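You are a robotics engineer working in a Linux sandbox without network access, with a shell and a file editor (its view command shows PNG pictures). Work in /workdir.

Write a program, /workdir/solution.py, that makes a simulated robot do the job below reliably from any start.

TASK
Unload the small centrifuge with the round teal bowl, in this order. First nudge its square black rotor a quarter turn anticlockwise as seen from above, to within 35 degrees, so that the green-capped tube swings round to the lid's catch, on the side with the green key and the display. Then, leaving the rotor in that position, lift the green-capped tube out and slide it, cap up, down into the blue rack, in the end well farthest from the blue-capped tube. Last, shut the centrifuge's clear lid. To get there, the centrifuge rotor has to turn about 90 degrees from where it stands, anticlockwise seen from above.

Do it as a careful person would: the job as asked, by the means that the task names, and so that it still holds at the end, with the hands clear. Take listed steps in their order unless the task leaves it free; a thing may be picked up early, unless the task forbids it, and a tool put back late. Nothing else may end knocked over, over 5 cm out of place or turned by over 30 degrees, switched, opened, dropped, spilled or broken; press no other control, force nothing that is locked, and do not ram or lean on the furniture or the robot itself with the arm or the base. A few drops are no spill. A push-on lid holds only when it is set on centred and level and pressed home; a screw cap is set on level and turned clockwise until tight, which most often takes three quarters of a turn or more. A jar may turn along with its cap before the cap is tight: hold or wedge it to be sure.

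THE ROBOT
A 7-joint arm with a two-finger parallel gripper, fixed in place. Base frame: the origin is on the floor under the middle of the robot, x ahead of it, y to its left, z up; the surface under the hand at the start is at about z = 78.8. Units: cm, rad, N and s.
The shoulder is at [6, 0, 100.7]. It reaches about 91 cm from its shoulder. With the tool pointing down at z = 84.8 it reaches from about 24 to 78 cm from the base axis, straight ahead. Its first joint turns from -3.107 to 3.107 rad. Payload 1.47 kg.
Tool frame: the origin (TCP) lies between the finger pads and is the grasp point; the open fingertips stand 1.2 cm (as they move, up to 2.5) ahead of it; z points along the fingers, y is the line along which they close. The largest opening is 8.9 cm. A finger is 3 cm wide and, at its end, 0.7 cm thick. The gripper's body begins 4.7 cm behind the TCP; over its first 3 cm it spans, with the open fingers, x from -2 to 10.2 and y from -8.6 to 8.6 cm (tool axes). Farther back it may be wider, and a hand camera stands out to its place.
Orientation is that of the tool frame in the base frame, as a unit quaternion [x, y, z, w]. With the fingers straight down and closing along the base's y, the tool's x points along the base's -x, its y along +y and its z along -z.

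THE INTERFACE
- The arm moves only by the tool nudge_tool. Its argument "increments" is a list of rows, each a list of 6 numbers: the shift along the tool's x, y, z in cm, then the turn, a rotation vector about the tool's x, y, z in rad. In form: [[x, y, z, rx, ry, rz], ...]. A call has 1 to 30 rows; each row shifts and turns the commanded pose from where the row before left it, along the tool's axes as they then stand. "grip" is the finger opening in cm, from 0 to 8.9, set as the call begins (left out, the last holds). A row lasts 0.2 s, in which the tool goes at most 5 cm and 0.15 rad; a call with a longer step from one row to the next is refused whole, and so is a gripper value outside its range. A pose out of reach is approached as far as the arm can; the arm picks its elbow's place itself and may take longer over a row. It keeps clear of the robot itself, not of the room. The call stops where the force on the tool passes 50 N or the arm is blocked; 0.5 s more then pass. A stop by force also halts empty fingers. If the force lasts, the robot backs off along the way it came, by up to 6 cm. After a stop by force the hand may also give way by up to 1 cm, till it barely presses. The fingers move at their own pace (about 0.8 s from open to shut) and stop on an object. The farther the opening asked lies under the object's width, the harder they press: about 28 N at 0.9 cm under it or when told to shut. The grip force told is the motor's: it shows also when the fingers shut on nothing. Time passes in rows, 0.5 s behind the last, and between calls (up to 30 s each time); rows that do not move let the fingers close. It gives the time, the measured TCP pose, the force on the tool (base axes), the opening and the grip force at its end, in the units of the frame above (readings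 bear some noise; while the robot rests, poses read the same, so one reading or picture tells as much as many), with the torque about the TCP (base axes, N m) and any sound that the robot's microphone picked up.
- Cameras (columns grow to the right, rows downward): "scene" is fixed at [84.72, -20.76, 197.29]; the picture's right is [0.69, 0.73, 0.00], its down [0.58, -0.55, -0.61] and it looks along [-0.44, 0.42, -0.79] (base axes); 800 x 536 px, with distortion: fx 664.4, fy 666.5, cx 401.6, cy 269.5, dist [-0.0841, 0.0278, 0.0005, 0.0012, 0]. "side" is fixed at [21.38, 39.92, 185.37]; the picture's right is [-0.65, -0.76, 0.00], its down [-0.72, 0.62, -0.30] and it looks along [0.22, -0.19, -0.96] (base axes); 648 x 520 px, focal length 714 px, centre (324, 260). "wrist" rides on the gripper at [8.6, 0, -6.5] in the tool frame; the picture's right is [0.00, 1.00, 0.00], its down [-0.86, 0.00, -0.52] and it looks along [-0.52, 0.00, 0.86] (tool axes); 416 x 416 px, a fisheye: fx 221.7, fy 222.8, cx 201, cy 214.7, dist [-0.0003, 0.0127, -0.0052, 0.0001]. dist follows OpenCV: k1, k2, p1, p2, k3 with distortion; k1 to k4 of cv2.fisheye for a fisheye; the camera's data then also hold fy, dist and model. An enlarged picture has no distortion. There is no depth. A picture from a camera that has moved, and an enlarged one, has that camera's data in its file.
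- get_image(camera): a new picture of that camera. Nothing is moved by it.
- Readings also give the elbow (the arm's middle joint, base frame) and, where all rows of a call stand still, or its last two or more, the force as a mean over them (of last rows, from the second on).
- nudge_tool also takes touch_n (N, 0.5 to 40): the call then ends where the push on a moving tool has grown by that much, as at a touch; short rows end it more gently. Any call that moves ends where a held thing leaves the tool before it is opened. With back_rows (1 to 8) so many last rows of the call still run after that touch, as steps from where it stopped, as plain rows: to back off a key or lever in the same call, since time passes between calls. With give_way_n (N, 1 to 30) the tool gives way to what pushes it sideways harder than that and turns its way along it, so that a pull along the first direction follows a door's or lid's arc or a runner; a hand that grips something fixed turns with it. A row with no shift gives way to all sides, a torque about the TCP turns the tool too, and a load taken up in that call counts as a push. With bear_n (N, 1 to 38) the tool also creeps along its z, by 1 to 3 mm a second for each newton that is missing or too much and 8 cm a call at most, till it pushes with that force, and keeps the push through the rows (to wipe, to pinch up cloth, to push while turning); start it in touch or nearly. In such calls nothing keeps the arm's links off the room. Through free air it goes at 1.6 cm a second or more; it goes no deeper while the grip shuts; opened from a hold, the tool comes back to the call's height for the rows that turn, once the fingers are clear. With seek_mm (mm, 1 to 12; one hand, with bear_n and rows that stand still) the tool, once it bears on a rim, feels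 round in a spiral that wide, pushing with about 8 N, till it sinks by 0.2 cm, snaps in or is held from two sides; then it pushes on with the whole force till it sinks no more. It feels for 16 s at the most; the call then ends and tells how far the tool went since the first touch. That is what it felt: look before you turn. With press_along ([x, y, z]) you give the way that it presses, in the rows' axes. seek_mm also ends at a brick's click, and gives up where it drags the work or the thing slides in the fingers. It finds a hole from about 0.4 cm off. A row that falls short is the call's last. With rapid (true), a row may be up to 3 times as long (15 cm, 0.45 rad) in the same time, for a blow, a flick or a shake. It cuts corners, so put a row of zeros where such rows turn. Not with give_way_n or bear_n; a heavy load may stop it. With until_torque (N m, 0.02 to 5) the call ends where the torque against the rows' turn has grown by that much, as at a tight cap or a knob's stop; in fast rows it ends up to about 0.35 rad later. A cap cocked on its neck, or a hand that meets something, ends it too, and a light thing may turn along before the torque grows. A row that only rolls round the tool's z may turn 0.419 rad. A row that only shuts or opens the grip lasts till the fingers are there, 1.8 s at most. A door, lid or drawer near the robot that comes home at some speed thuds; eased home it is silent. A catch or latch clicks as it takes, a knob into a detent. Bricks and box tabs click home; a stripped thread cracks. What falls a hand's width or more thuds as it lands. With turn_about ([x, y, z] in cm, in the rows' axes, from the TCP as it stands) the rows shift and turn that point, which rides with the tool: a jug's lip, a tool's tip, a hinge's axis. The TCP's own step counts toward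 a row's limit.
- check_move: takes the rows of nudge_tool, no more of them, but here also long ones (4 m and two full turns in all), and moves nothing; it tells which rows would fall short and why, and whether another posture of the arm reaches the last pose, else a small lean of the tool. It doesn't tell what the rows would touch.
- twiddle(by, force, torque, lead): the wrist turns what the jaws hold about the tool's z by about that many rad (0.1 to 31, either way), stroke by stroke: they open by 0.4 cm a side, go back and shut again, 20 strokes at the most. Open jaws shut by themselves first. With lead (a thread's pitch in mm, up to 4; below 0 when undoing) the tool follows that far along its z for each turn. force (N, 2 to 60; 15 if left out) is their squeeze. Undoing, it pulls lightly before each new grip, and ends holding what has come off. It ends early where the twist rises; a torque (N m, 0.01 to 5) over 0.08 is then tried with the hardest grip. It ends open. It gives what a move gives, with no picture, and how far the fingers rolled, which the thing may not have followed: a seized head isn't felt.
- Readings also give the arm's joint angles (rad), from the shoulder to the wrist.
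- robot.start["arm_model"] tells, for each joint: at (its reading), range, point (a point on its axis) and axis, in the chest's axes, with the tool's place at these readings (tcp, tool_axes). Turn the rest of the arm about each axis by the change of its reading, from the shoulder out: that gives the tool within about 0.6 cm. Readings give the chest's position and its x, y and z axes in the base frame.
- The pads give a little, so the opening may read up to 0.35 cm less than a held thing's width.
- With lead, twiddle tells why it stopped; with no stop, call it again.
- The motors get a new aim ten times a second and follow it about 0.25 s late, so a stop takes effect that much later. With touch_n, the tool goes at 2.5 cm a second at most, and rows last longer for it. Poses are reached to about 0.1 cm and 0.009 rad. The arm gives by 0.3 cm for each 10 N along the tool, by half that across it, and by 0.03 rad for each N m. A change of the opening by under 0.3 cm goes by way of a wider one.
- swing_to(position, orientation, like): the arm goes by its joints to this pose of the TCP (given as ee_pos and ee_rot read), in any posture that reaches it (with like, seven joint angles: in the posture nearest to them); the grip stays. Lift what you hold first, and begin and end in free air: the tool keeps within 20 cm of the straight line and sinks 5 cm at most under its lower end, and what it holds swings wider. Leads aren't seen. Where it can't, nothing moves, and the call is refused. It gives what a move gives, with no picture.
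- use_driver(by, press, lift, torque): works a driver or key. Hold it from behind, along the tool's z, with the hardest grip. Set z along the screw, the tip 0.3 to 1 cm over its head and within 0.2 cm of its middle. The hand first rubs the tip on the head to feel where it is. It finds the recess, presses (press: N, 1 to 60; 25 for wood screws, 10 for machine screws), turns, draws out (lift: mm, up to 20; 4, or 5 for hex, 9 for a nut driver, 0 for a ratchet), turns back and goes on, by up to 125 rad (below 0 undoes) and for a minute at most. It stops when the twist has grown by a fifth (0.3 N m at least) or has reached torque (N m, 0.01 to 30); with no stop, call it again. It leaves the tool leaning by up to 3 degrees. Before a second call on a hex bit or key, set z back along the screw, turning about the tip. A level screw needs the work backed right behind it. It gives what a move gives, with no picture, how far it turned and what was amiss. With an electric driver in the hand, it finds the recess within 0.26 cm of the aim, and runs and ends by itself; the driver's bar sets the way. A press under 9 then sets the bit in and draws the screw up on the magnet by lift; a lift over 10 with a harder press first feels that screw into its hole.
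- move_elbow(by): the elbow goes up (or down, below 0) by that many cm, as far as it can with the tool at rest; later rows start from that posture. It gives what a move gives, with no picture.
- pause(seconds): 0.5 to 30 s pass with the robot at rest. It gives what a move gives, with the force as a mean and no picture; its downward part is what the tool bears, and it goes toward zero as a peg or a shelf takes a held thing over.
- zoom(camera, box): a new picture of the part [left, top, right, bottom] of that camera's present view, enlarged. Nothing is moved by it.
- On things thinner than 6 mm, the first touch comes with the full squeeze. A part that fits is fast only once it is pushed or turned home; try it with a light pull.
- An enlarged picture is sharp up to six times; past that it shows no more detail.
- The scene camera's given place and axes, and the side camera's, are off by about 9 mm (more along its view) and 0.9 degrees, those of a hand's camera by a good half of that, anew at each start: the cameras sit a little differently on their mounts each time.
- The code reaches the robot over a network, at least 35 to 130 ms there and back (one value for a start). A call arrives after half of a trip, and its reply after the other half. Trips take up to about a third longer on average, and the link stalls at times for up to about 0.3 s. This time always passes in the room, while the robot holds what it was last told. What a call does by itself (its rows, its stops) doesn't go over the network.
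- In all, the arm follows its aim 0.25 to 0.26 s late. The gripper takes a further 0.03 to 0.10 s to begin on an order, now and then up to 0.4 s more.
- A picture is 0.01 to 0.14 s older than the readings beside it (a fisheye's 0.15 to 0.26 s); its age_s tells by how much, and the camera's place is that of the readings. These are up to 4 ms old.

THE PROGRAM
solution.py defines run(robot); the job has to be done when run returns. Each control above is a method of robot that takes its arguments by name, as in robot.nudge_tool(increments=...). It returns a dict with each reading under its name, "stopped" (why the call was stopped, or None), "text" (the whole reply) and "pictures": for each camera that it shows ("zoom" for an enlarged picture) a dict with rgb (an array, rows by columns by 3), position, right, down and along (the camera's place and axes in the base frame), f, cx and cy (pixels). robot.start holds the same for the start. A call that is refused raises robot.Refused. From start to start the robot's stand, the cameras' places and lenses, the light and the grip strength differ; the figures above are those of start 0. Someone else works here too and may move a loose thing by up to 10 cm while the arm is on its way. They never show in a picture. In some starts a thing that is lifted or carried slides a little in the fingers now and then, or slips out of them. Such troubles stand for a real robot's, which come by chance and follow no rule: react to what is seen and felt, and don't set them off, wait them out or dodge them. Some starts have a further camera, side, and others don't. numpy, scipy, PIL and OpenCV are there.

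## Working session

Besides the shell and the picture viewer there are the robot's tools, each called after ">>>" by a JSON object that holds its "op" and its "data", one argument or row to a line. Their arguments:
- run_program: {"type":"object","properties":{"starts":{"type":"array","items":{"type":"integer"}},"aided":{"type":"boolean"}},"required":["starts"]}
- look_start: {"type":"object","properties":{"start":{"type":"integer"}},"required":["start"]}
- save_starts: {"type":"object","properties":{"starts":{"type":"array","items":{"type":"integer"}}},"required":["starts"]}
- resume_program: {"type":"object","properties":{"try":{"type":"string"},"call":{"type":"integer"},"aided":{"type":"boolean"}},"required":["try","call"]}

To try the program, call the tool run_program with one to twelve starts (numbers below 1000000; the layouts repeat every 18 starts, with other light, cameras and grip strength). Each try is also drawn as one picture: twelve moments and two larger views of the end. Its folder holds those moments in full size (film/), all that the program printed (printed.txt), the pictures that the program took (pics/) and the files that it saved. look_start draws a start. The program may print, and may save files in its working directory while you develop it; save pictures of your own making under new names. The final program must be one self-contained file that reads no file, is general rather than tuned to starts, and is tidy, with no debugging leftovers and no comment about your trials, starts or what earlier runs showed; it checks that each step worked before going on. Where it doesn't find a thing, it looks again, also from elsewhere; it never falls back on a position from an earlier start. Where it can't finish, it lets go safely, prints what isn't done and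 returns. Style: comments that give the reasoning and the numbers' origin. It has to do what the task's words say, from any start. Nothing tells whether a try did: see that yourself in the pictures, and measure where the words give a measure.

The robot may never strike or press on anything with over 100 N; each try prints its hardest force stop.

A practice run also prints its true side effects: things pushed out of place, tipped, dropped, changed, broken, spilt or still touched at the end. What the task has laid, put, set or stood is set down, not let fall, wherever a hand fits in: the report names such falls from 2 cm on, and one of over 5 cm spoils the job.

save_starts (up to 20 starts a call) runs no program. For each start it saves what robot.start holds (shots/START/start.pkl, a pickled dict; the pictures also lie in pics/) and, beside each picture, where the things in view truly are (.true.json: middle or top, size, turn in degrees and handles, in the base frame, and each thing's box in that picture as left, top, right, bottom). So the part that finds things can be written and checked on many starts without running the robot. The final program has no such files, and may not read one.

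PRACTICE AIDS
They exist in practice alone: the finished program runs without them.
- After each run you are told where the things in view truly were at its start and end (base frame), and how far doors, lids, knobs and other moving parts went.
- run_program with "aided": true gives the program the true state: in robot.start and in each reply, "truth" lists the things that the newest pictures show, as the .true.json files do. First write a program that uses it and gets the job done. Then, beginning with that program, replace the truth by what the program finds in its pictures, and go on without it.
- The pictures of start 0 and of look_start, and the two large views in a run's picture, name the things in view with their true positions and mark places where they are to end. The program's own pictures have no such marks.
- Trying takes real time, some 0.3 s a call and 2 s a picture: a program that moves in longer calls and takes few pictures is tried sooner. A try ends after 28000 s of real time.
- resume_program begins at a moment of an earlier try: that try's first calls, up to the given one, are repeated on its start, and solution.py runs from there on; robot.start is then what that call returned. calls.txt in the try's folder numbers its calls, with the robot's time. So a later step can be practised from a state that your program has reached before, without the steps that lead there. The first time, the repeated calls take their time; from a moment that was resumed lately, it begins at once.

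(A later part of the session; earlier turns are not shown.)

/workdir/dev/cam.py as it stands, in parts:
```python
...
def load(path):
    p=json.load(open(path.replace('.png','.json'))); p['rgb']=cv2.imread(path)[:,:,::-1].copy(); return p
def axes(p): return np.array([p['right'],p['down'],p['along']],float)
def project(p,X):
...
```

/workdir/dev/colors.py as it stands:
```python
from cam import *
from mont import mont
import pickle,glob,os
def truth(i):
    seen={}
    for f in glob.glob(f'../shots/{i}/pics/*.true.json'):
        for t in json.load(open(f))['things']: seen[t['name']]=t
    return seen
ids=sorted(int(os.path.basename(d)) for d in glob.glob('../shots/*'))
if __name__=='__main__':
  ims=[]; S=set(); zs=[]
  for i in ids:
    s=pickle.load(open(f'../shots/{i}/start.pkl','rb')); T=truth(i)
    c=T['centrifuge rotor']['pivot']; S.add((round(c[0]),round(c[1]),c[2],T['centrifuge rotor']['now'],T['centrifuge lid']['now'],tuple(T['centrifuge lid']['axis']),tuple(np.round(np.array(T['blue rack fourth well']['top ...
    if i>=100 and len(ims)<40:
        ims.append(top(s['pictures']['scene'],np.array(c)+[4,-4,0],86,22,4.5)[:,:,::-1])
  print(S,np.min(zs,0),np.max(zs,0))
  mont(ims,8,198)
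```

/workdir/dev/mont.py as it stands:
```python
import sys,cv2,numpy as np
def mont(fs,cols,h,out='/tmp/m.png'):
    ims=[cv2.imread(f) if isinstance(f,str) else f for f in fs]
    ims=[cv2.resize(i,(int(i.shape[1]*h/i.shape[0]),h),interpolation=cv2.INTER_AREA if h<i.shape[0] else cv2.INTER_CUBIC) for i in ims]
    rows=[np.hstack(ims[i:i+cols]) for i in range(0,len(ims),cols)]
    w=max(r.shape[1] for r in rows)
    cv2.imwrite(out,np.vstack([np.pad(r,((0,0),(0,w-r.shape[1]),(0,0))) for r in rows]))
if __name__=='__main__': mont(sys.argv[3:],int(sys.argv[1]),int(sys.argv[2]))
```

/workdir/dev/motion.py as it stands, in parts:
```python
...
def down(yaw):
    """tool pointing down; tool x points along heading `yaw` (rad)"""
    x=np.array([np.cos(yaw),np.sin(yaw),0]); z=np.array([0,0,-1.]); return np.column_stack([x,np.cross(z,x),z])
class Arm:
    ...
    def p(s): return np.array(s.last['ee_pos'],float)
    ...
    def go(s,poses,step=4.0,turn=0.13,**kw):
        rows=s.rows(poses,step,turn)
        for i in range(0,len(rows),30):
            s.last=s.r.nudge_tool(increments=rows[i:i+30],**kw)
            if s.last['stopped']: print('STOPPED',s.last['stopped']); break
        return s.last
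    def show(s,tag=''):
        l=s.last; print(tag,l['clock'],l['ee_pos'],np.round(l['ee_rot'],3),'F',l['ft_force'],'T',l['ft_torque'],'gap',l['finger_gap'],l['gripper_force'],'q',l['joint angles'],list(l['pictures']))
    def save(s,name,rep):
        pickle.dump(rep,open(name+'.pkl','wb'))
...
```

View /tmp/m.png

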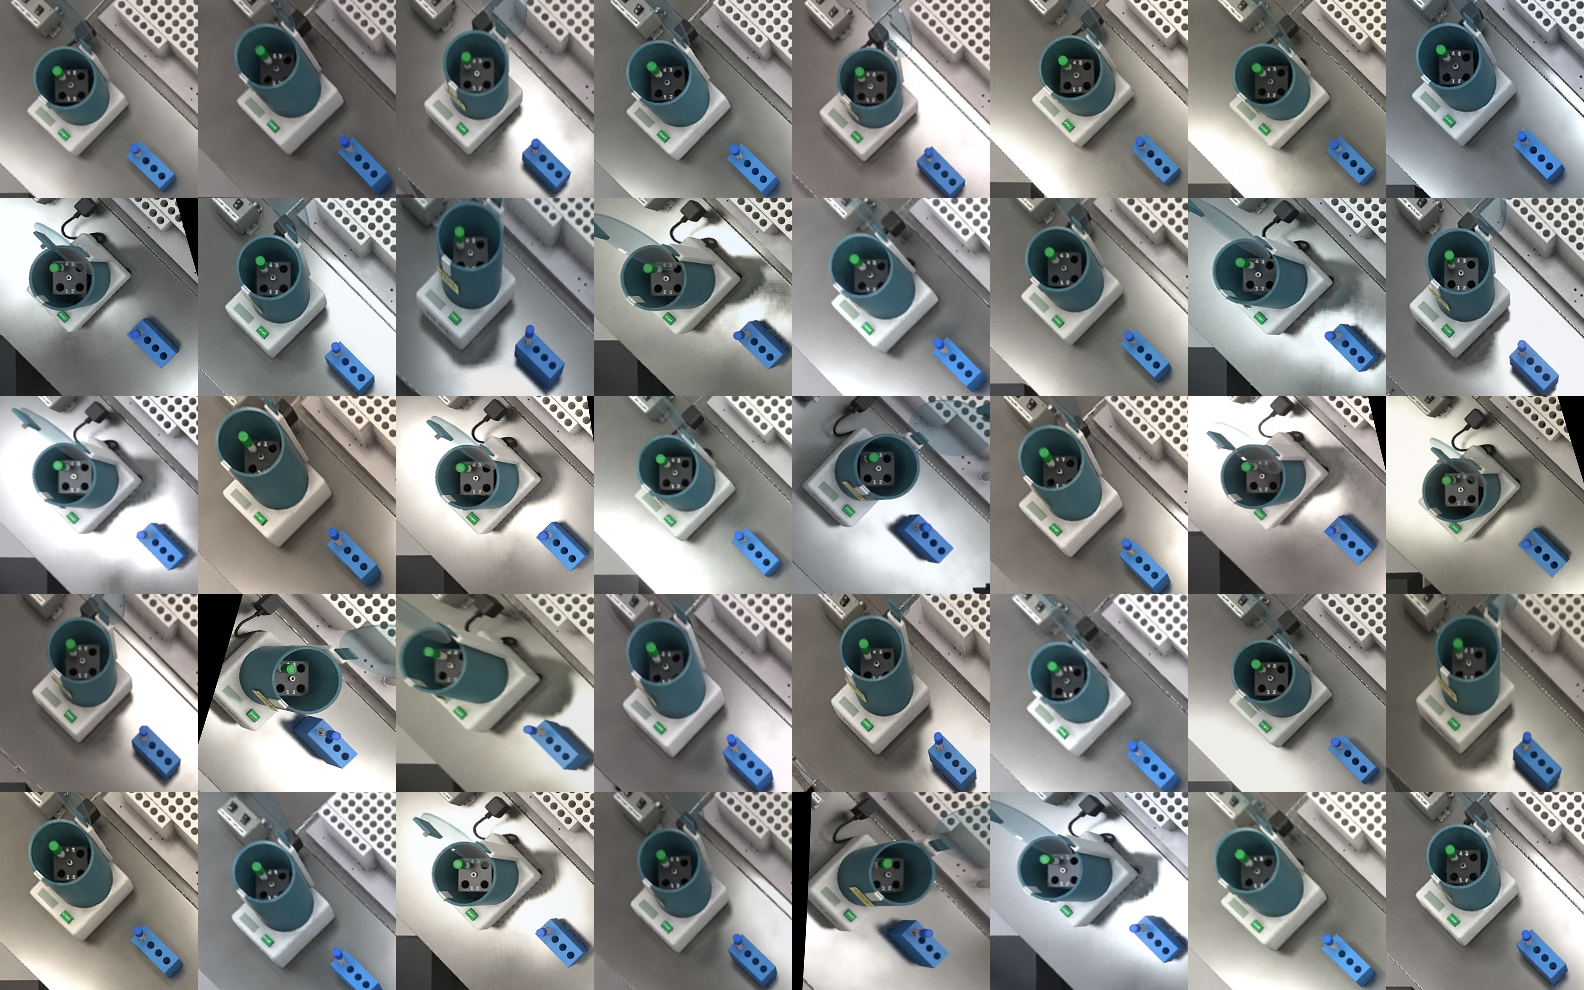

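```bash
cd /workdir; cat dev/motion.py > solution.py; sed 's/^import.*//' dev/cam.py >> solution.py; cat > dev/collect.py <<'EOF'
def pol(r,ang,z=0): return np.array([r*np.cos(ang),r*np.sin(ang),z])
def run(robot):
    a=Arm(robot); rad=np.radians; log=[]; K={}
    def upd(rep):
        for t in rep['truth']:
            if t['name']=='centrifuge rotor': k,v='c',t['pivot']
            elif t['name']=='blue rack fourth well': k,v='w',t['top']
            else: continue
            v=np.array([*v[:2],0.])
            if k in K and np.linalg.norm(K[k]-v)>0.3: print('MOVED',k,K[k],v,rep.get('clock'))
            K[k]=v
    def look(tag,P,half,cam='wrist'):
        a.last=robot.pause(seconds=0.5)
        rep=robot.get_image(camera=cam); pic=rep['pictures'][cam]; upd(rep)
        u,v=project(pic,P); h=half*pic['f']/np.linalg.norm(P-pic['position'])
        z=robot.zoom(camera=cam,box=[int(u-h),int(v-h),int(u+h),int(v+h)])
        log.append(dict(tag=tag,full=pic,zoom=z['pictures']['zoom'],truth=rep['truth'],p=a.p,R=a.R,gap=a.last['finger_gap'])); a.save('log',log)
    upd(robot.start); F=rad(225)
    R=down(F-rad(90))
    a.go([(K['c']+[0,0,118]-R[:,0]*8.6+np.random.randn(3)*[1,1,0],R)],grip=0); look('c1',K['c']+[0,0,90],10)
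    R=down(F-rad(20))
    a.go([(K['c']+pol(3,F,112),R),(K['c']+pol(3,F,102),R)]); look('c2',K['c']+[0,0,90],8.5)
    R=down(F-rad(110))
    a.go([(K['c']+pol(3,F,99),R)]); look('c3',K['c']+[0,0,90],8.5)
    a.go([(K['c']+pol(3,F,91),R)]); a.go([(K['c']+pol(3,F,89),R)],step=0.15,touch_n=3); print('rotor touch',a.p[2])
    a.go([(K['c']+pol(3,F+rad(t),a.p[2]),down(F-rad(110-t))) for t in np.arange(5,91,5)],bear_n=4)
    R=down(F-rad(20))
    a.go([(a.p+[0,0,5],a.R),(K['c']+pol(3,F,99),R)]); look('c4',K['c']+[0,0,90],8.5)
    a.go([(K['c']+pol(3,F,93.5),R)],grip=3.4); look('c5',K['c']+pol(3,F,89),3)
    a.go([(K['c']+pol(3,F,90.5),R)],touch_n=4); look('c6',K['c']+pol(3,F,89),3)
    a.last=robot.nudge_tool(increments=[[0]*6],grip=0); look('h0',a.p+a.R[:,2]*3,3.6)
    a.go([(K['c']+pol(3,F,94.5),R)],step=0.7)
    a.go([(K['c']+pol(3,F,100.5),R)],step=1.5); a.show('lifted'); look('h1',a.p+a.R[:,2]*3,3.6)
    R=down(rad(160))
    a.go([(K['w']+[0,0,100.5]-R[:,0]*3,R),(K['w']+[0,0,95]-R[:,0]*3,R)],step=2.5); a.show('at rack')
    look('r1',K['w']+pol(3.9,rad(135),82),7.5)
    a.go([(K['w']+[0,0,89.7],R)],step=1.5)
    look('r2',K['w']+pol(3,rad(135),82),7)
    look('h2',a.p+a.R[:,2]*3.3,3.8)
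    print([ (t['name'],t['centre'],t['tilt']) for t in log[-1]['truth'] if t['name'] in('sample tube','tube cap') and np.linalg.norm(t['centre']-a.p)<7],a.p)
    a.go([(K['w']+[0,0,85],R)],step=0.25,touch_n=10); a.show('in well')
    look('h3',a.p+a.R[:,2]*2,3.8)
    a.last=robot.nudge_tool(increments=[[0]*6],grip=3.4)
    a.go([(K['w']+[0,0,95],R)]); look('r3',K['w']+pol(3.9,rad(135),82),7.5)
    H=K['c']+pol(-7.3,F,91.8)
    def at(ang,r,off): return H+pol(r*np.cos(rad(ang))-off*np.sin(rad(ang)),F,r*np.sin(rad(ang))+off*np.cos(rad(ang))+2.5)
    R=down(F-rad(90))
    a.go([(K['w']+[0,0,113],R),(K['c']+pol(-6,F,113),R)],grip=0); look('l1',K['c']+pol(-4,F,96),12)
    a.go([(at(106,14.5,1)+[0,0,4],R),(at(106,14.5,1),R)])
    a.go([(at(t,14.5,1),R) for t in np.linspace(106,2,27)],step=1.5); print([l for l in a.last['text'].split('\n') if 'heard' in l])
    a.go([(a.p-[0,0,2.5],R)],step=0.15,touch_n=5); print('lid touch',a.p[2])
    a.go([(K['c']+[0,0,108]-R[:,0]*6,R)]); look('l2',K['c']+[0,0,92],10)
EOF
cat dev/collect.py >> solution.py
```

```text
(no output)
```

>>> {"op": "run_program", "data": {
  "starts": [1,2,3,4,5,6],
  "aided": true
}}

```text
start 1: the program ran to its end; ended at 64 s after 68 calls; force stops 0; side effects: none; picture: runs/008_start1/film.png
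truly, at the start (base frame, cm): centrifuge rotor middle [37.5, 44.6, 85.8], turned to 45.0 degrees (shut 0.0, open 360.0); sample tube middle [35.4, 46.7, 86.9], turned -45.0 degrees; blue rack fourth well top [55.8, 26.2, 79.2], turned -45.0 degrees; centrifuge lid middle [43.2, 50.3, 99.6], turned to 98.8 degrees (shut 0.0, open 100.0); tube cap middle [35.4, 46.7, 89.3], turned -45.0 degrees
truly, at the end (base frame, cm): centrifuge rotor middle [37.5, 44.6, 85.8], turned to 131.4 degrees (shut 0.0, open 360.0); sample tube middle [55.8, 26.3, 82.0], turned -13.0 degrees; blue rack fourth well top [55.8, 26.2, 79.2], turned -45.0 degrees; centrifuge lid middle [43.2, 50.3, 99.6], turned to 98.9 degrees (shut 0.0, open 100.0); centrifuge start key middle [33.7, 35.7, 83.5], slid to -0.0 (shut 0.0, open 0.2); tube cap middle [50.3, 31.7, 84.4], turned -45.0 degrees; mini centrifuge middle [36.3, 43.4, 85.2], turned -45.0 degrees; sample tube middle [50.3, 31.7, 82.0], turned -45.0 degrees; tube cap middle [55.8, 26.3, 84.4], turned -13.0 degrees; blue tube rack middle [53.0, 29.0, 80.4], turned -45.0 degrees; mini centrifuge cord middle [36.2, 55.0, 80.2]; mini centrifuge plug middle [38.1, 60.8, 80.9], turned -46.0 degrees; narrow tube rack middle [51.7, 61.4, 82.0], turned -45.0 degrees; tube cap middle [68.3, 49.5, 85.7], turned -75.0 degrees; tube cap middle [69.9, 51.1, 85.7], turned -50.0 degrees; sample tube middle [68.3, 49.5, 83.3], turned -75.0 degrees
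truly, parts that move: centrifuge rotor turns from 0 (shut) to 360 (open) degrees: 45 at the start, 44.9 to 137.9 on the way, 131.4 at the end; centrifuge lid turns from 0 (shut) to 100 (open) degrees: 98.8 at the start, 98.8 to 98.9 on the way, 98.9 at the end; centrifuge start key slides from 0 (shut) to 2 (open) mm: -0 at the start, -0 to -0 on the way, -0 at the end; side clamp switch turns from 0 (shut) to 24 (open) degrees: -0 at the start, -0 to -0 on the way, -0 at the end; tube clamp switch turns from 0 (shut) to 24 (open) degrees: -0 at the start, -0 to -0 on the way, -0 at the end; clamp jaw slides from 0 (shut) to 7 (open) mm: -0 at the start, -0 to -0 on the way, -0 at the end
STOPPED stopped in row 9: the force on the tool changed by as much as was asked; the commanded pose now lies on the row's line, as far along as the tool got
rotor touch 90.14
lifted 34.0 [35.11, 42.54, 100.64] [-0.215  0.977  0.     0.   ] F [0.2, -0.1, 0.5] T [0.02, 0.02, 0.01] gap 1.9 27.8 q [0.822, 0.133, 0.159, 1.77, -0.023, 1.241, -2.59] []
at rack 39.0 [58.99, 25.44, 94.9] [0.171 0.985 0.003 0.001] F [0.4, 0.0, 0.2] T [0.01, -0.03, 0.0] gap 1.9 28.1 q [0.553, 0.412, -0.131, 1.555, 0.059, 1.173, -2.388] []
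[('sample tube', [55.7, 26.0, 86.2], 1), ('tube cap', [55.7, 26.0, 88.5], 1)] [55.59 26.04 89.63]
STOPPED stopped in row 10: the force on the tool changed by as much as was asked; the commanded pose now lies on the row's line, as far along as the tool got
in well 46.7 [55.86, 26.12, 88.24] [0.175 0.985 0.    0.002] F [-0.2, -0.1, 1.7] T [0.01, 0.01, 0.01] gap 1.9 28.0 q [0.574, 0.391, -0.105, 1.778, 0.045, 0.97, -2.339] []
[]
lid touch 107.66

start 2: the program ran to its end; ended at 75 s after 67 calls; force stops 0; side effects: none; picture: runs/008_start2/film.png
truly, at the start (base frame, cm): centrifuge rotor middle [33.9, 41.1, 85.8], turned to 45.0 degrees (shut 0.0, open 360.0); sample tube middle [31.8, 43.1, 86.9], turned -45.0 degrees; blue rack fourth well top [52.2, 22.7, 79.2], turned -45.0 degrees; centrifuge lid middle [39.7, 46.8, 99.6], turned to 98.8 degrees (shut 0.0, open 100.0); tube cap middle [31.8, 43.1, 89.3], turned -45.0 degrees; centrifuge start key middle [30.1, 32.1, 83.5], slid to -0.0 (shut 0.0, open 0.2); tube cap middle [46.7, 28.2, 84.4], turned -45.0 degrees; mini centrifuge middle [32.8, 39.9, 85.2], turned -45.0 degrees; sample tube middle [46.7, 28.2, 82.0], turned -45.0 degrees
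truly, at the end (base frame, cm): centrifuge rotor middle [33.9, 41.0, 85.8], turned to 135.4 degrees (shut 0.0, open 360.0); sample tube middle [52.2, 22.7, 82.0], turned 1.0 degrees; blue rack fourth well top [52.3, 22.7, 79.2], turned -45.0 degrees; centrifuge lid middle [33.6, 40.7, 91.5], turned to -0.0 degrees (shut 0.0, open 100.0); centrifuge start key middle [30.1, 32.1, 83.5], slid to -0.0 (shut 0.0, open 0.2); tube cap middle [46.7, 28.2, 84.4], turned -45.0 degrees; mini centrifuge middle [32.8, 39.9, 85.2], turned -45.0 degrees; sample tube middle [46.7, 28.2, 82.0], turned -45.0 degrees; tube cap middle [52.2, 22.7, 84.4], turned 1.0 degrees; blue tube rack middle [49.5, 25.5, 80.4], turned -45.0 degrees; mini centrifuge cord middle [32.6, 51.5, 80.2]; mini centrifuge plug middle [34.6, 57.3, 80.9], turned -46.0 degrees; narrow tube rack middle [48.1, 57.9, 82.0], turned -45.0 degrees; tube cap middle [64.7, 46.0, 85.7], turned -75.0 degrees; tube cap middle [66.4, 47.6, 85.7], turned -50.0 degrees; sample tube middle [64.7, 46.0, 83.3], turned -75.0 degrees
truly, parts that move: centrifuge rotor turns from 0 (shut) to 360 (open) degrees: 45 at the start, 45 to 135.7 on the way, 135.4 at the end; centrifuge lid turns from 0 (shut) to 100 (open) degrees: 98.8 at the start, -0 to 98.9 on the way, -0 at the end; centrifuge start key slides from 0 (shut) to 2 (open) mm: -0 at the start, -0 to -0 on the way, -0 at the end; side clamp switch turns from 0 (shut) to 24 (open) degrees: -0 at the start, -0 to -0 on the way, -0 at the end; tube clamp switch turns from 0 (shut) to 24 (open) degrees: -0 at the start, -0 to -0 on the way, -0 at the end; clamp jaw slides from 0 (shut) to 7 (open) mm: -0 at the start, -0 to -0 on the way, -0 at the end
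STOPPED stopped in row 8: the force on the tool changed by as much as was asked; the commanded pose now lies on the row's line, as far along as the tool got
rotor touch 90.16
lifted 35.4 [31.78, 38.98, 100.56] [-0.219  0.976  0.    -0.002] F [0.3, 0.2, -0.3] T [-0.02, -0.01, 0.0] gap 1.9 28.5 q [0.607, -0.031, 0.372, 1.962, 0.016, 1.211, -2.609] []
at rack 40.4 [55.01, 21.63, 95.05] [0.173 0.985 0.001 0.001] F [-0.2, -0.6, 0.4] T [0.0, 0.0, 0.0] gap 1.9 27.8 q [0.319, 0.23, 0.105, 1.803, -0.026, 1.107, -2.36] []
[('sample tube', [52.2, 22.7, 85.9], 0), ('tube cap', [52.2, 22.7, 88.3], 0)] [52.19 22.72 89.68]
STOPPED stopped in row 19: the force on the tool changed by as much as was asked; the commanded pose now lies on the row's line, as far along as the tool got
in well 51.1 [52.28, 22.77, 85.7] [0.173 0.985 0.    0.   ] F [-0.6, 0.2, 1.0] T [0.0, 0.04, -0.01] gap 1.9 27.8 q [0.337, 0.286, 0.127, 2.014, -0.047, 0.845, -2.304] []
['heard: click']
STOPPED stopped in row 14: the force on the tool changed by as much as was asked; the commanded pose now lies on the row's line, as far along as the tool got
lid touch 94.32

start 3: the program ran to its end; ended at 72 s after 67 calls; force stops 0; side effects: none; picture: runs/008_start3/film.png
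truly, at the start (base frame, cm): centrifuge rotor middle [37.5, 37.5, 85.8], turned to 45.0 degrees (shut 0.0, open 360.0); sample tube middle [35.4, 39.6, 86.9], turned -45.0 degrees; blue rack fourth well top [55.8, 19.2, 79.2], turned -45.0 degrees; centrifuge lid middle [43.2, 43.3, 99.6], turned to 98.8 degrees (shut 0.0, open 100.0)
truly, at the end (base frame, cm): centrifuge rotor middle [37.5, 37.5, 85.8], turned to 133.9 degrees (shut 0.0, open 360.0); sample tube middle [55.7, 19.2, 82.0], turned 1.0 degrees; blue rack fourth well top [55.7, 19.2, 79.2], turned -45.0 degrees; centrifuge lid middle [37.1, 37.2, 91.5], turned to -0.0 degrees (shut 0.0, open 100.0); centrifuge start key middle [33.6, 28.6, 83.5], slid to -0.0 (shut 0.0, open 0.2); tube cap middle [50.2, 24.7, 84.4], turned -45.0 degrees; mini centrifuge middle [36.3, 36.4, 85.2], turned -45.0 degrees; sample tube middle [50.2, 24.7, 82.0], turned -45.0 degrees; tube cap middle [55.7, 19.2, 84.4], turned 1.0 degrees; blue tube rack middle [53.0, 21.9, 80.4], turned -45.0 degrees; mini centrifuge cord middle [36.2, 47.9, 80.2]; mini centrifuge plug middle [38.1, 53.7, 80.9], turned -46.0 degrees; narrow tube rack middle [51.7, 54.4, 82.0], turned -45.0 degrees; tube cap middle [68.2, 42.4, 85.7], turned -75.0 degrees; tube cap middle [69.9, 44.1, 85.7], turned -50.0 degrees; sample tube middle [68.2, 42.4, 83.3], turned -75.0 degrees
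truly, parts that move: centrifuge rotor turns from 0 (shut) to 360 (open) degrees: 45 at the start, 45 to 136.1 on the way, 133.9 at the end; centrifuge lid turns from 0 (shut) to 100 (open) degrees: 98.8 at the start, -0 to 98.9 on the way, -0 at the end; centrifuge start key slides from 0 (shut) to 2 (open) mm: -0 at the start, -0 to -0 on the way, -0 at the end; side clamp switch turns from 0 (shut) to 24 (open) degrees: -0 at the start, -0 to -0 on the way, -0 at the end; tube clamp switch turns from 0 (shut) to 24 (open) degrees: -0 at the start, -0 to -0 on the way, -0 at the end; clamp jaw slides from 0 (shut) to 7 (open) mm: -0 at the start, -0 to -0 on the way, -0 at the end
STOPPED stopped in row 9: the force on the tool changed by as much as was asked; the commanded pose now lies on the row's line, as far along as the tool got
rotor touch 90.13
lifted 34.0 [35.01, 35.37, 100.42] [-0.216  0.976  0.    -0.002] F [0.3, 0.3, -0.6] T [0.01, -0.01, 0.01] gap 1.95 27.9 q [0.757, -0.059, 0.122, 1.998, 0.009, 1.206, -2.698] []
at rack 38.9 [59.01, 18.24, 95.3] [ 0.175  0.985 -0.001  0.002] F [0.2, -0.3, 0.6] T [0.01, -0.01, 0.03] gap 1.95 27.4 q [0.487, 0.316, -0.178, 1.684, 0.056, 1.145, -2.496] []
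[('sample tube', [55.8, 19.3, 85.9], 1), ('tube cap', [55.8, 19.2, 88.3], 1)] [55.84 19.21 89.57]
STOPPED stopped in row 19: the force on the tool changed by as much as was asked; the commanded pose now lies on the row's line, as far along as the tool got
in well 49.1 [55.77, 19.16, 85.63] [0.173 0.985 0.    0.   ] F [-0.7, -0.3, 2.4] T [-0.03, 0.04, 0.02] gap 1.95 28.0 q [0.496, 0.34, -0.138, 1.941, 0.059, 0.866, -2.468] []
['heard: click']
STOPPED stopped in row 13: the force on the tool changed by as much as was asked; the commanded pose now lies on the row's line, as far along as the tool got
lid touch 94.29

start 4: the program ran to its end; ended at 67 s after 68 calls; force stops 0; side effects: none; picture: runs/008_start4/film.png
truly, at the start (base frame, cm): centrifuge rotor middle [37.5, 44.6, 85.8], turned to 45.0 degrees (shut 0.0, open 360.0); sample tube middle [35.4, 46.7, 86.9], turned -45.0 degrees; blue rack fourth well top [55.8, 26.2, 79.2], turned -45.0 degrees; centrifuge lid middle [43.2, 50.3, 99.6], turned to 98.8 degrees (shut 0.0, open 100.0); tube cap middle [35.4, 46.7, 89.3], turned -45.0 degrees; centrifuge start key middle [33.7, 35.7, 83.5], slid to -0.0 (shut 0.0, open 0.2)
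truly, at the end (base frame, cm): centrifuge rotor middle [37.5, 44.6, 85.8], turned to 134.7 degrees (shut 0.0, open 360.0); sample tube middle [55.8, 26.2, 82.0], turned 0.0 degrees; blue rack fourth well top [55.8, 26.3, 79.2], turned -45.0 degrees; centrifuge lid middle [43.2, 50.3, 99.6], turned to 98.9 degrees (shut 0.0, open 100.0); centrifuge start key middle [33.7, 35.7, 83.5], slid to -0.0 (shut 0.0, open 0.2); tube cap middle [50.3, 31.8, 84.4], turned -45.0 degrees; mini centrifuge middle [36.3, 43.4, 85.2], turned -45.0 degrees; sample tube middle [50.3, 31.8, 82.0], turned -45.0 degrees; tube cap middle [55.8, 26.2, 84.4], turned 0.0 degrees; blue tube rack middle [53.1, 29.0, 80.4], turned -45.0 degrees; mini centrifuge cord middle [36.2, 55.0, 80.2]; mini centrifuge plug middle [38.1, 60.8, 80.9], turned -46.0 degrees; narrow tube rack middle [51.7, 61.4, 82.0], turned -45.0 degrees; tube cap middle [68.3, 49.5, 85.7], turned -75.0 degrees; tube cap middle [69.9, 51.1, 85.7], turned -50.0 degrees; sample tube middle [68.3, 49.5, 83.3], turned -75.0 degrees
truly, parts that move: centrifuge rotor turns from 0 (shut) to 360 (open) degrees: 45 at the start, 44.7 to 135.5 on the way, 134.7 at the end; centrifuge lid turns from 0 (shut) to 100 (open) degrees: 98.8 at the start, 98.8 to 98.9 on the way, 98.9 at the end; centrifuge start key slides from 0 (shut) to 2 (open) mm: -0 at the start, -0 to -0 on the way, -0 at the end; side clamp switch turns from 0 (shut) to 24 (open) degrees: -0 at the start, -0 to -0 on the way, -0 at the end; tube clamp switch turns from 0 (shut) to 24 (open) degrees: -0 at the start, -0 to -0 on the way, -0 at the end; clamp jaw slides from 0 (shut) to 7 (open) mm: -0 at the start, -0 to -0 on the way, -0 at the end
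STOPPED stopped in row 8: the force on the tool changed by as much as was asked; the commanded pose now lies on the row's line, as far along as the tool got
rotor touch 90.15
lifted 34.7 [35.53, 42.56, 100.52] [-0.214  0.977  0.003  0.001] F [0.5, -0.7, -0.1] T [0.02, 0.01, 0.0] gap 1.95 28.0 q [0.831, 0.138, 0.141, 1.766, -0.017, 1.234, -2.595] []
at rack 39.8 [58.46, 25.15, 94.86] [ 0.174  0.985  0.001 -0.001] F [-0.1, 0.3, 0.3] T [0.02, 0.0, -0.03] gap 1.95 28.3 q [0.571, 0.394, -0.152, 1.581, 0.066, 1.171, -2.388] []
[('sample tube', [55.8, 26.0, 86.1], 2), ('tube cap', [55.7, 26.0, 88.5], 2)] [55.85 25.96 89.77]
STOPPED stopped in row 11: the force on the tool changed by as much as was asked; the commanded pose now lies on the row's line, as far along as the tool got
in well 48.1 [55.76, 26.26, 88.31] [0.174 0.985 0.002 0.005] F [-0.3, -0.1, 0.1] T [-0.02, 0.03, 0.03] gap 1.95 27.6 q [0.593, 0.384, -0.122, 1.791, 0.052, 0.958, -2.34] []
[]
lid touch 107.93

start 5: the program ran to its end; ended at 69 s after 67 calls; force stops 0; side effects: none; picture: runs/008_start5/film.png
truly, at the start (base frame, cm): centrifuge rotor middle [33.9, 41.0, 85.8], turned to 45.0 degrees (shut 0.0, open 360.0); sample tube middle [31.8, 43.1, 86.9], turned -45.0 degrees; blue rack fourth well top [52.3, 22.7, 79.2], turned -45.0 degrees; centrifuge lid middle [39.7, 46.8, 99.6], turned to 98.8 degrees (shut 0.0, open 100.0); tube cap middle [31.8, 43.1, 89.3], turned -45.0 degrees; centrifuge start key middle [30.1, 32.1, 83.5], slid to -0.0 (shut 0.0, open 0.2); mini centrifuge middle [32.8, 39.9, 85.2], turned -45.0 degrees
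truly, at the end (base frame, cm): centrifuge rotor middle [33.9, 41.0, 85.8], turned to 132.2 degrees (shut 0.0, open 360.0); sample tube middle [51.3, 22.8, 84.1], turned 19.0 degrees; blue rack fourth well top [52.3, 22.7, 79.2], turned -45.0 degrees; centrifuge lid middle [33.6, 40.7, 91.5], turned to -0.0 degrees (shut 0.0, open 100.0); centrifuge start key middle [30.1, 32.1, 83.5], slid to -0.0 (shut 0.0, open 0.2); tube cap middle [46.7, 28.2, 84.4], turned -45.0 degrees; mini centrifuge middle [32.8, 39.9, 85.2], turned -45.0 degrees; tube cap middle [50.3, 22.9, 86.2], turned 19.0 degrees; sample tube middle [46.7, 28.2, 82.0], turned -45.0 degrees; blue tube rack middle [49.5, 25.5, 80.4], turned -45.0 degrees; mini centrifuge cord middle [32.6, 51.4, 80.2]; mini centrifuge plug middle [34.6, 57.3, 80.9], turned -46.0 degrees; narrow tube rack middle [48.1, 57.9, 82.0], turned -45.0 degrees; tube cap middle [64.7, 45.9, 85.7], turned -75.0 degrees; tube cap middle [66.4, 47.6, 85.7], turned -50.0 degrees; sample tube middle [64.7, 45.9, 83.3], turned -75.0 degrees
truly, parts that move: centrifuge rotor turns from 0 (shut) to 360 (open) degrees: 45 at the start, 45 to 137.2 on the way, 132.2 at the end; centrifuge lid turns from 0 (shut) to 100 (open) degrees: 98.8 at the start, -0 to 98.9 on the way, -0 at the end; centrifuge start key slides from 0 (shut) to 2 (open) mm: -0 at the start, -0 to -0 on the way, -0 at the end; side clamp switch turns from 0 (shut) to 24 (open) degrees: -0 at the start, -0 to -0 on the way, -0 at the end; tube clamp switch turns from 0 (shut) to 24 (open) degrees: -0 at the start, -0 to -0 on the way, -0 at the end; clamp jaw slides from 0 (shut) to 7 (open) mm: -0 at the start, -0 to -0 on the way, -0 at the end
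STOPPED stopped in row 8: the force on the tool changed by as much as was asked; the commanded pose now lies on the row's line, as far along as the tool got
rotor touch 90.15
lifted 33.9 [31.71, 38.81, 100.53] [-0.214  0.977 -0.001  0.   ] F [0.6, 0.3, -0.4] T [0.0, 0.01, 0.01] gap 1.95 28.5 q [0.867, -0.035, 0.117, 1.969, 0.003, 1.208, -2.59] []
at rack 38.8 [55.06, 21.67, 94.95] [ 0.175  0.985  0.    -0.002] F [-0.3, 0.1, -0.1] T [0.04, -0.02, -0.02] gap 1.95 28.1 q [0.604, 0.241, -0.208, 1.794, 0.058, 1.114, -2.416] []
[('sample tube', [52.5, 22.8, 86.0], 2), ('tube cap', [52.5, 22.7, 88.4], 2)] [52.39 22.75 89.67]
STOPPED stopped in row 10: the force on the tool changed by as much as was asked; the commanded pose now lies on the row's line, as far along as the tool got
in well 46.6 [52.48, 22.76, 88.45] [0.174 0.985 0.001 0.002] F [-1.5, 0.4, 1.0] T [-0.02, 0.04, 0.05] gap 1.95 28.2 q [0.62, 0.248, -0.175, 1.983, 0.052, 0.911, -2.372] []
['heard: click']
STOPPED stopped in row 13: the force on the tool changed by as much as was asked; the commanded pose now lies on the row's line, as far along as the tool got
lid touch 94.29

start 6: the program ran to its end; ended at 67 s after 67 calls; force stops 0; side effects: none; picture: runs/008_start6/film.png
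truly, at the start (base frame, cm): centrifuge rotor middle [37.5, 37.5, 85.8], turned to 45.0 degrees (shut 0.0, open 360.0); sample tube middle [35.4, 39.6, 86.9], turned -45.0 degrees; blue rack fourth well top [55.8, 19.2, 79.2], turned -45.0 degrees; centrifuge lid middle [43.2, 43.3, 99.6], turned to 98.8 degrees (shut 0.0, open 100.0)
truly, at the end (base frame, cm): centrifuge rotor middle [37.5, 37.5, 85.8], turned to 132.4 degrees (shut 0.0, open 360.0); sample tube middle [65.2, 15.5, 79.7], turned 72.0 degrees; blue rack fourth well top [55.8, 19.2, 79.2], turned -45.0 degrees; centrifuge lid middle [37.1, 37.2, 91.5], turned to -0.0 degrees (shut 0.0, open 100.0); centrifuge start key middle [33.6, 28.6, 83.5], slid to -0.0 (shut 0.0, open 0.2); tube cap middle [50.3, 24.7, 84.4], turned -45.0 degrees; mini centrifuge middle [36.3, 36.4, 85.2], turned -45.0 degrees; sample tube middle [50.3, 24.7, 82.0], turned -45.0 degrees; blue tube rack middle [53.0, 21.9, 80.4], turned -45.0 degrees; mini centrifuge cord middle [36.2, 47.9, 80.2]; mini centrifuge plug middle [38.1, 53.7, 80.9], turned -46.0 degrees; narrow tube rack middle [51.7, 54.4, 82.0], turned -45.0 degrees; tube cap middle [68.2, 42.4, 85.7], turned -75.0 degrees; tube cap middle [69.9, 44.1, 85.7], turned -50.0 degrees; sample tube middle [68.2, 42.4, 83.3], turned -75.0 degrees; side clamp switch middle [27.6, 58.6, 82.4], turned to -0.0 degrees (shut 0.0, open 24.0)
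truly, parts that move: centrifuge rotor turns from 0 (shut) to 360 (open) degrees: 45 at the start, 45 to 136.1 on the way, 132.4 at the end; centrifuge lid turns from 0 (shut) to 100 (open) degrees: 98.8 at the start, -0 to 98.9 on the way, -0 at the end; centrifuge start key slides from 0 (shut) to 2 (open) mm: -0 at the start, -0 to -0 on the way, -0 at the end; side clamp switch turns from 0 (shut) to 24 (open) degrees: -0 at the start, -0 to -0 on the way, -0 at the end; tube clamp switch turns from 0 (shut) to 24 (open) degrees: -0 at the start, -0 to -0 on the way, -0 at the end; clamp jaw slides from 0 (shut) to 7 (open) mm: -0 at the start, -0 to -0 on the way, -0 at the end
STOPPED stopped in row 8: the force on the tool changed by as much as was asked; the commanded pose now lies on the row's line, as far along as the tool got
rotor touch 90.15
lifted 33.0 [35.45, 35.42, 100.43] [-0.216  0.976 -0.002  0.   ] F [0.0, 0.0, -0.3] T [0.01, 0.01, 0.02] gap 1.92 28.1 q [0.965, -0.049, -0.086, 1.988, -0.007, 1.206, -2.697] []
at rack 37.8 [58.78, 18.05, 95.29] [ 0.173  0.985  0.002 -0.001] F [0.4, 0.0, -0.3] T [0.01, 0.02, 0.01] gap 1.92 28.0 q [0.66, 0.325, -0.384, 1.691, 0.136, 1.15, -2.555] []
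[('sample tube', [55.7, 19.2, 85.9], 1), ('tube cap', [55.7, 19.1, 88.3], 1)] [55.71 19.15 89.56]
STOPPED stopped in row 8: the force on the tool changed by as much as was asked; the commanded pose now lies on the row's line, as far along as the tool got
in well 45.2 [55.55, 19.26, 88.43] [ 0.174  0.985 -0.002  0.002] F [-0.1, 0.2, 1.0] T [0.06, -0.01, -0.01] gap 1.92 28.3 q [0.691, 0.307, -0.346, 1.918, 0.12, 0.937, -2.505] []
['heard: click']
STOPPED stopped in row 13: the force on the tool changed by as much as was asked; the commanded pose now lies on the row's line, as far along as the tool got
lid touch 94.31
```

```bash
cd /workdir/dev; python3 -c "
from mont import mont
import pickle,cv2
L=pickle.load(open('../runs/008_start2/log.pkl','rb'))
ims=[]
for e in L:
    im=e['zoom']['rgb'][:,:,::-1].copy(); cv2.putText(im,e['tag'],(5,25),0,0.9,(0,0,255),2); ims.append(im)
mont(ims,5,330)
"
```

```text
(no output)
```

View /tmp/m.png

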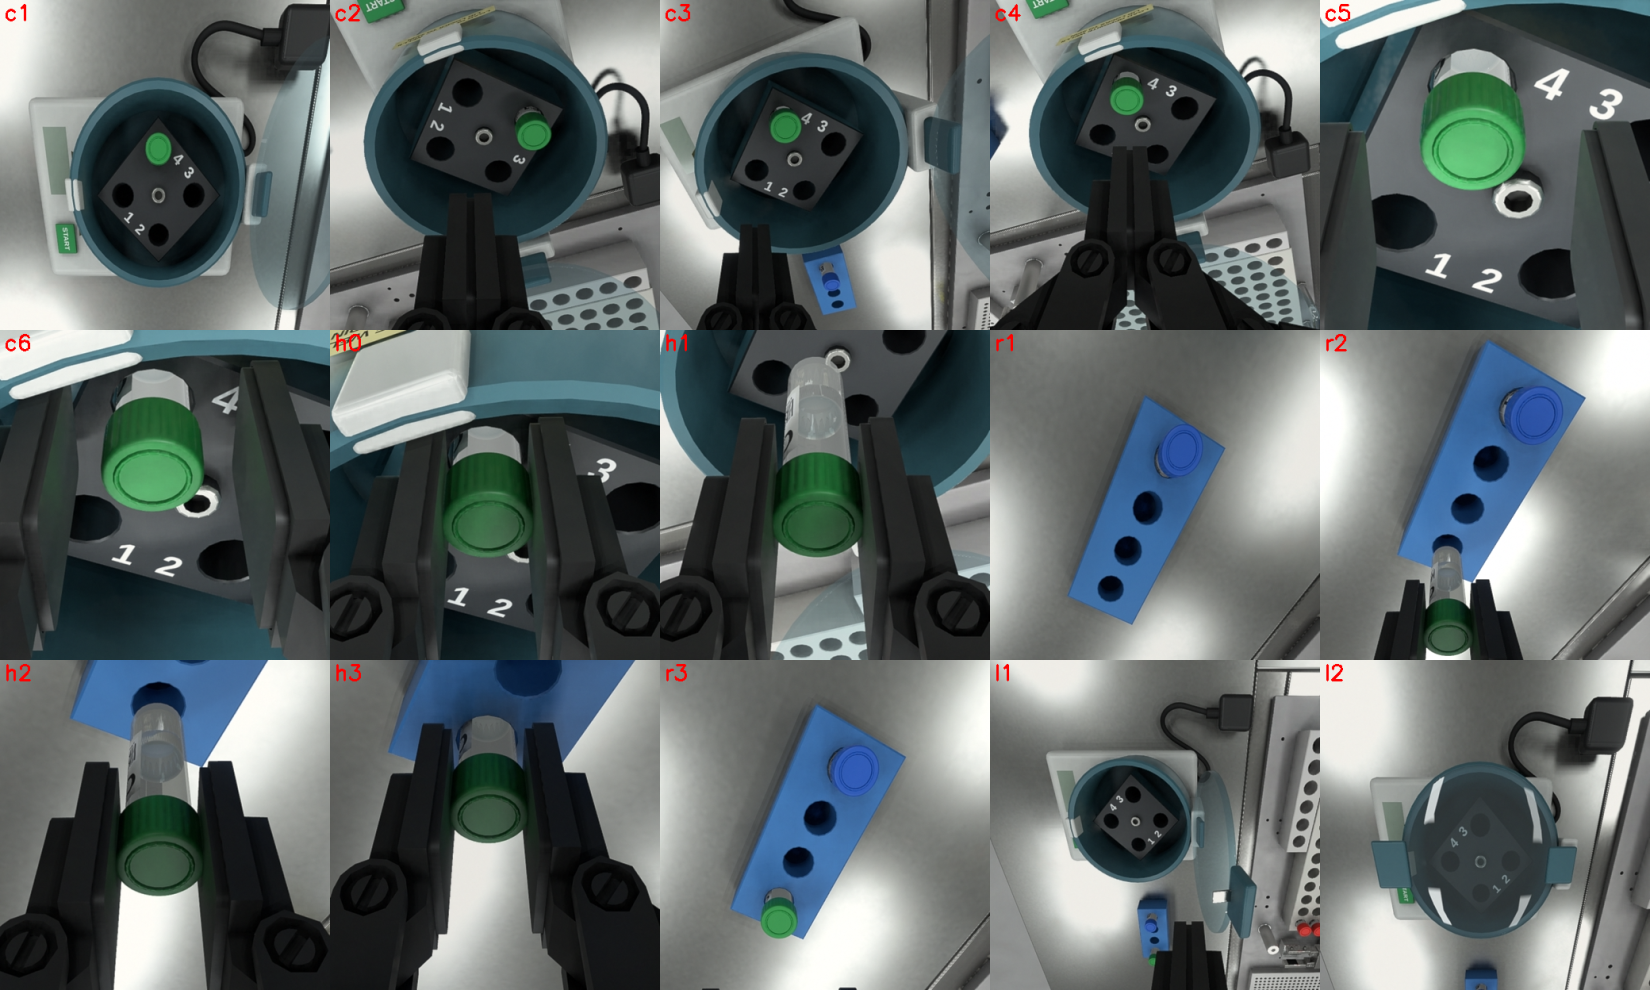

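```bash
cd /workdir/dev; cat > t1.py <<'EOF'
from cam import *
from colors import truth,ids
import pickle,glob
from scipy.spatial.transform import Rotation as Rot
np.set_printoptions(precision=3,suppress=True,linewidth=170)
for f in sorted(glob.glob('../runs/008*/log.pkl')):
    L=pickle.load(open(f,'rb'))
    A=np.vstack([np.hstack([np.eye(3)[:,:2],e['R']]) for e in L]); y=np.concatenate([e['full']['position']-e['p'] for e in L])
    x=np.linalg.lstsq(A,y,rcond=None)[0]
    M=[Rot.from_matrix(axes(e['full'])@e['R']) for e in L]; d=np.array([(m*M[0].inv()).as_rotvec() for m in M])
    print(x,'res',np.std(A@x-y).round(3),'rot sd',d.std(0), np.abs(L[0]['zoom']['position']-L[0]['full']['position']).max())
def wb(rgb):
    v=rgb.reshape(-1,3)[::7].astype(float); s=v.mean(1); v=v[(s>50)&(v.max(1)<245)]
    g=np.median(v/v.mean(1,keepdims=True),axis=0); return rgb/g
S={}
for i in ids:
    s=pickle.load(open(f'../shots/{i}/start.pkl','rb')); c=np.array(truth(i)['centrifuge rotor']['pivot'])
    for cam,p in s['pictures'].items():
        if cam=='wrist': continue
        hsv=cv2.cvtColor((wb(p['rgb'])/255).astype(np.float32),cv2.COLOR_RGB2HSV)
        for name,P,r,(h0,h1) in (('teal',c+[0,0,4],6,(170,215)),('rack',c+[15.6,-15.6,-3],3,(190,250)),('green',c+[-2.1,2.1,4.7],2,(90,170))):
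            u,v=project(p,P); k=r*p['f']/np.linalg.norm(P-p['position'])
            w=hsv[max(0,int(v-k)):int(v+k),max(0,int(u-k)):int(u+k)].reshape(-1,3); w=w[(w[:,0]>h0)&(w[:,0]<h1)&(w[:,1]>.3)&(w[:,2]>.15)]
            if len(w)>10: S.setdefault(name,[]).append(np.median(w,0))
for k,v in S.items(): print(k,len(v),np.percentile(v,[0,10,50,90,100],axis=0).T)
EOF
python3 t1.py
```

```text
[ 0.06   0.052  8.635  0.019 -6.408] res 0.014 rot sd [0.001 0.001 0.001] 0.0
[ 0.023 -0.111  8.695 -0.003 -6.371] res 0.013 rot sd [0.001 0.001 0.001] 0.00999999999999801
[ 0.047 -0.068  8.642 -0.01  -6.408] res 0.017 rot sd [0.001 0.001 0.001] 0.0
[ 0.077 -0.026  8.638 -0.005 -6.408] res 0.014 rot sd [0.001 0.001 0.001] 0.0
[ 0.051 -0.095  8.625  0.006 -6.399] res 0.014 rot sd [0.001 0.001 0.001] 0.0
[ 0.021 -0.083  8.672  0.016 -6.386] res 0.015 rot sd [0.001 0.001 0.   ] 0.00999999999999801
teal 116 [[192.85  193.852 194.684 195.763 196.282]
 [  0.339   0.39    0.437   0.486   0.511]
 [  0.191   0.21    0.277   0.338   0.416]]
rack 116 [[211.9   212.512 213.227 213.981 214.518]
 [  0.515   0.567   0.615   0.631   0.659]
 [  0.472   0.662   0.751   0.853   1.006]]
green 115 [[133.595 134.045 134.954 137.449 144.168]
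 [  0.433   0.527   0.59    0.619   0.663]
 [  0.267   0.357   0.508   0.609   0.731]]
```

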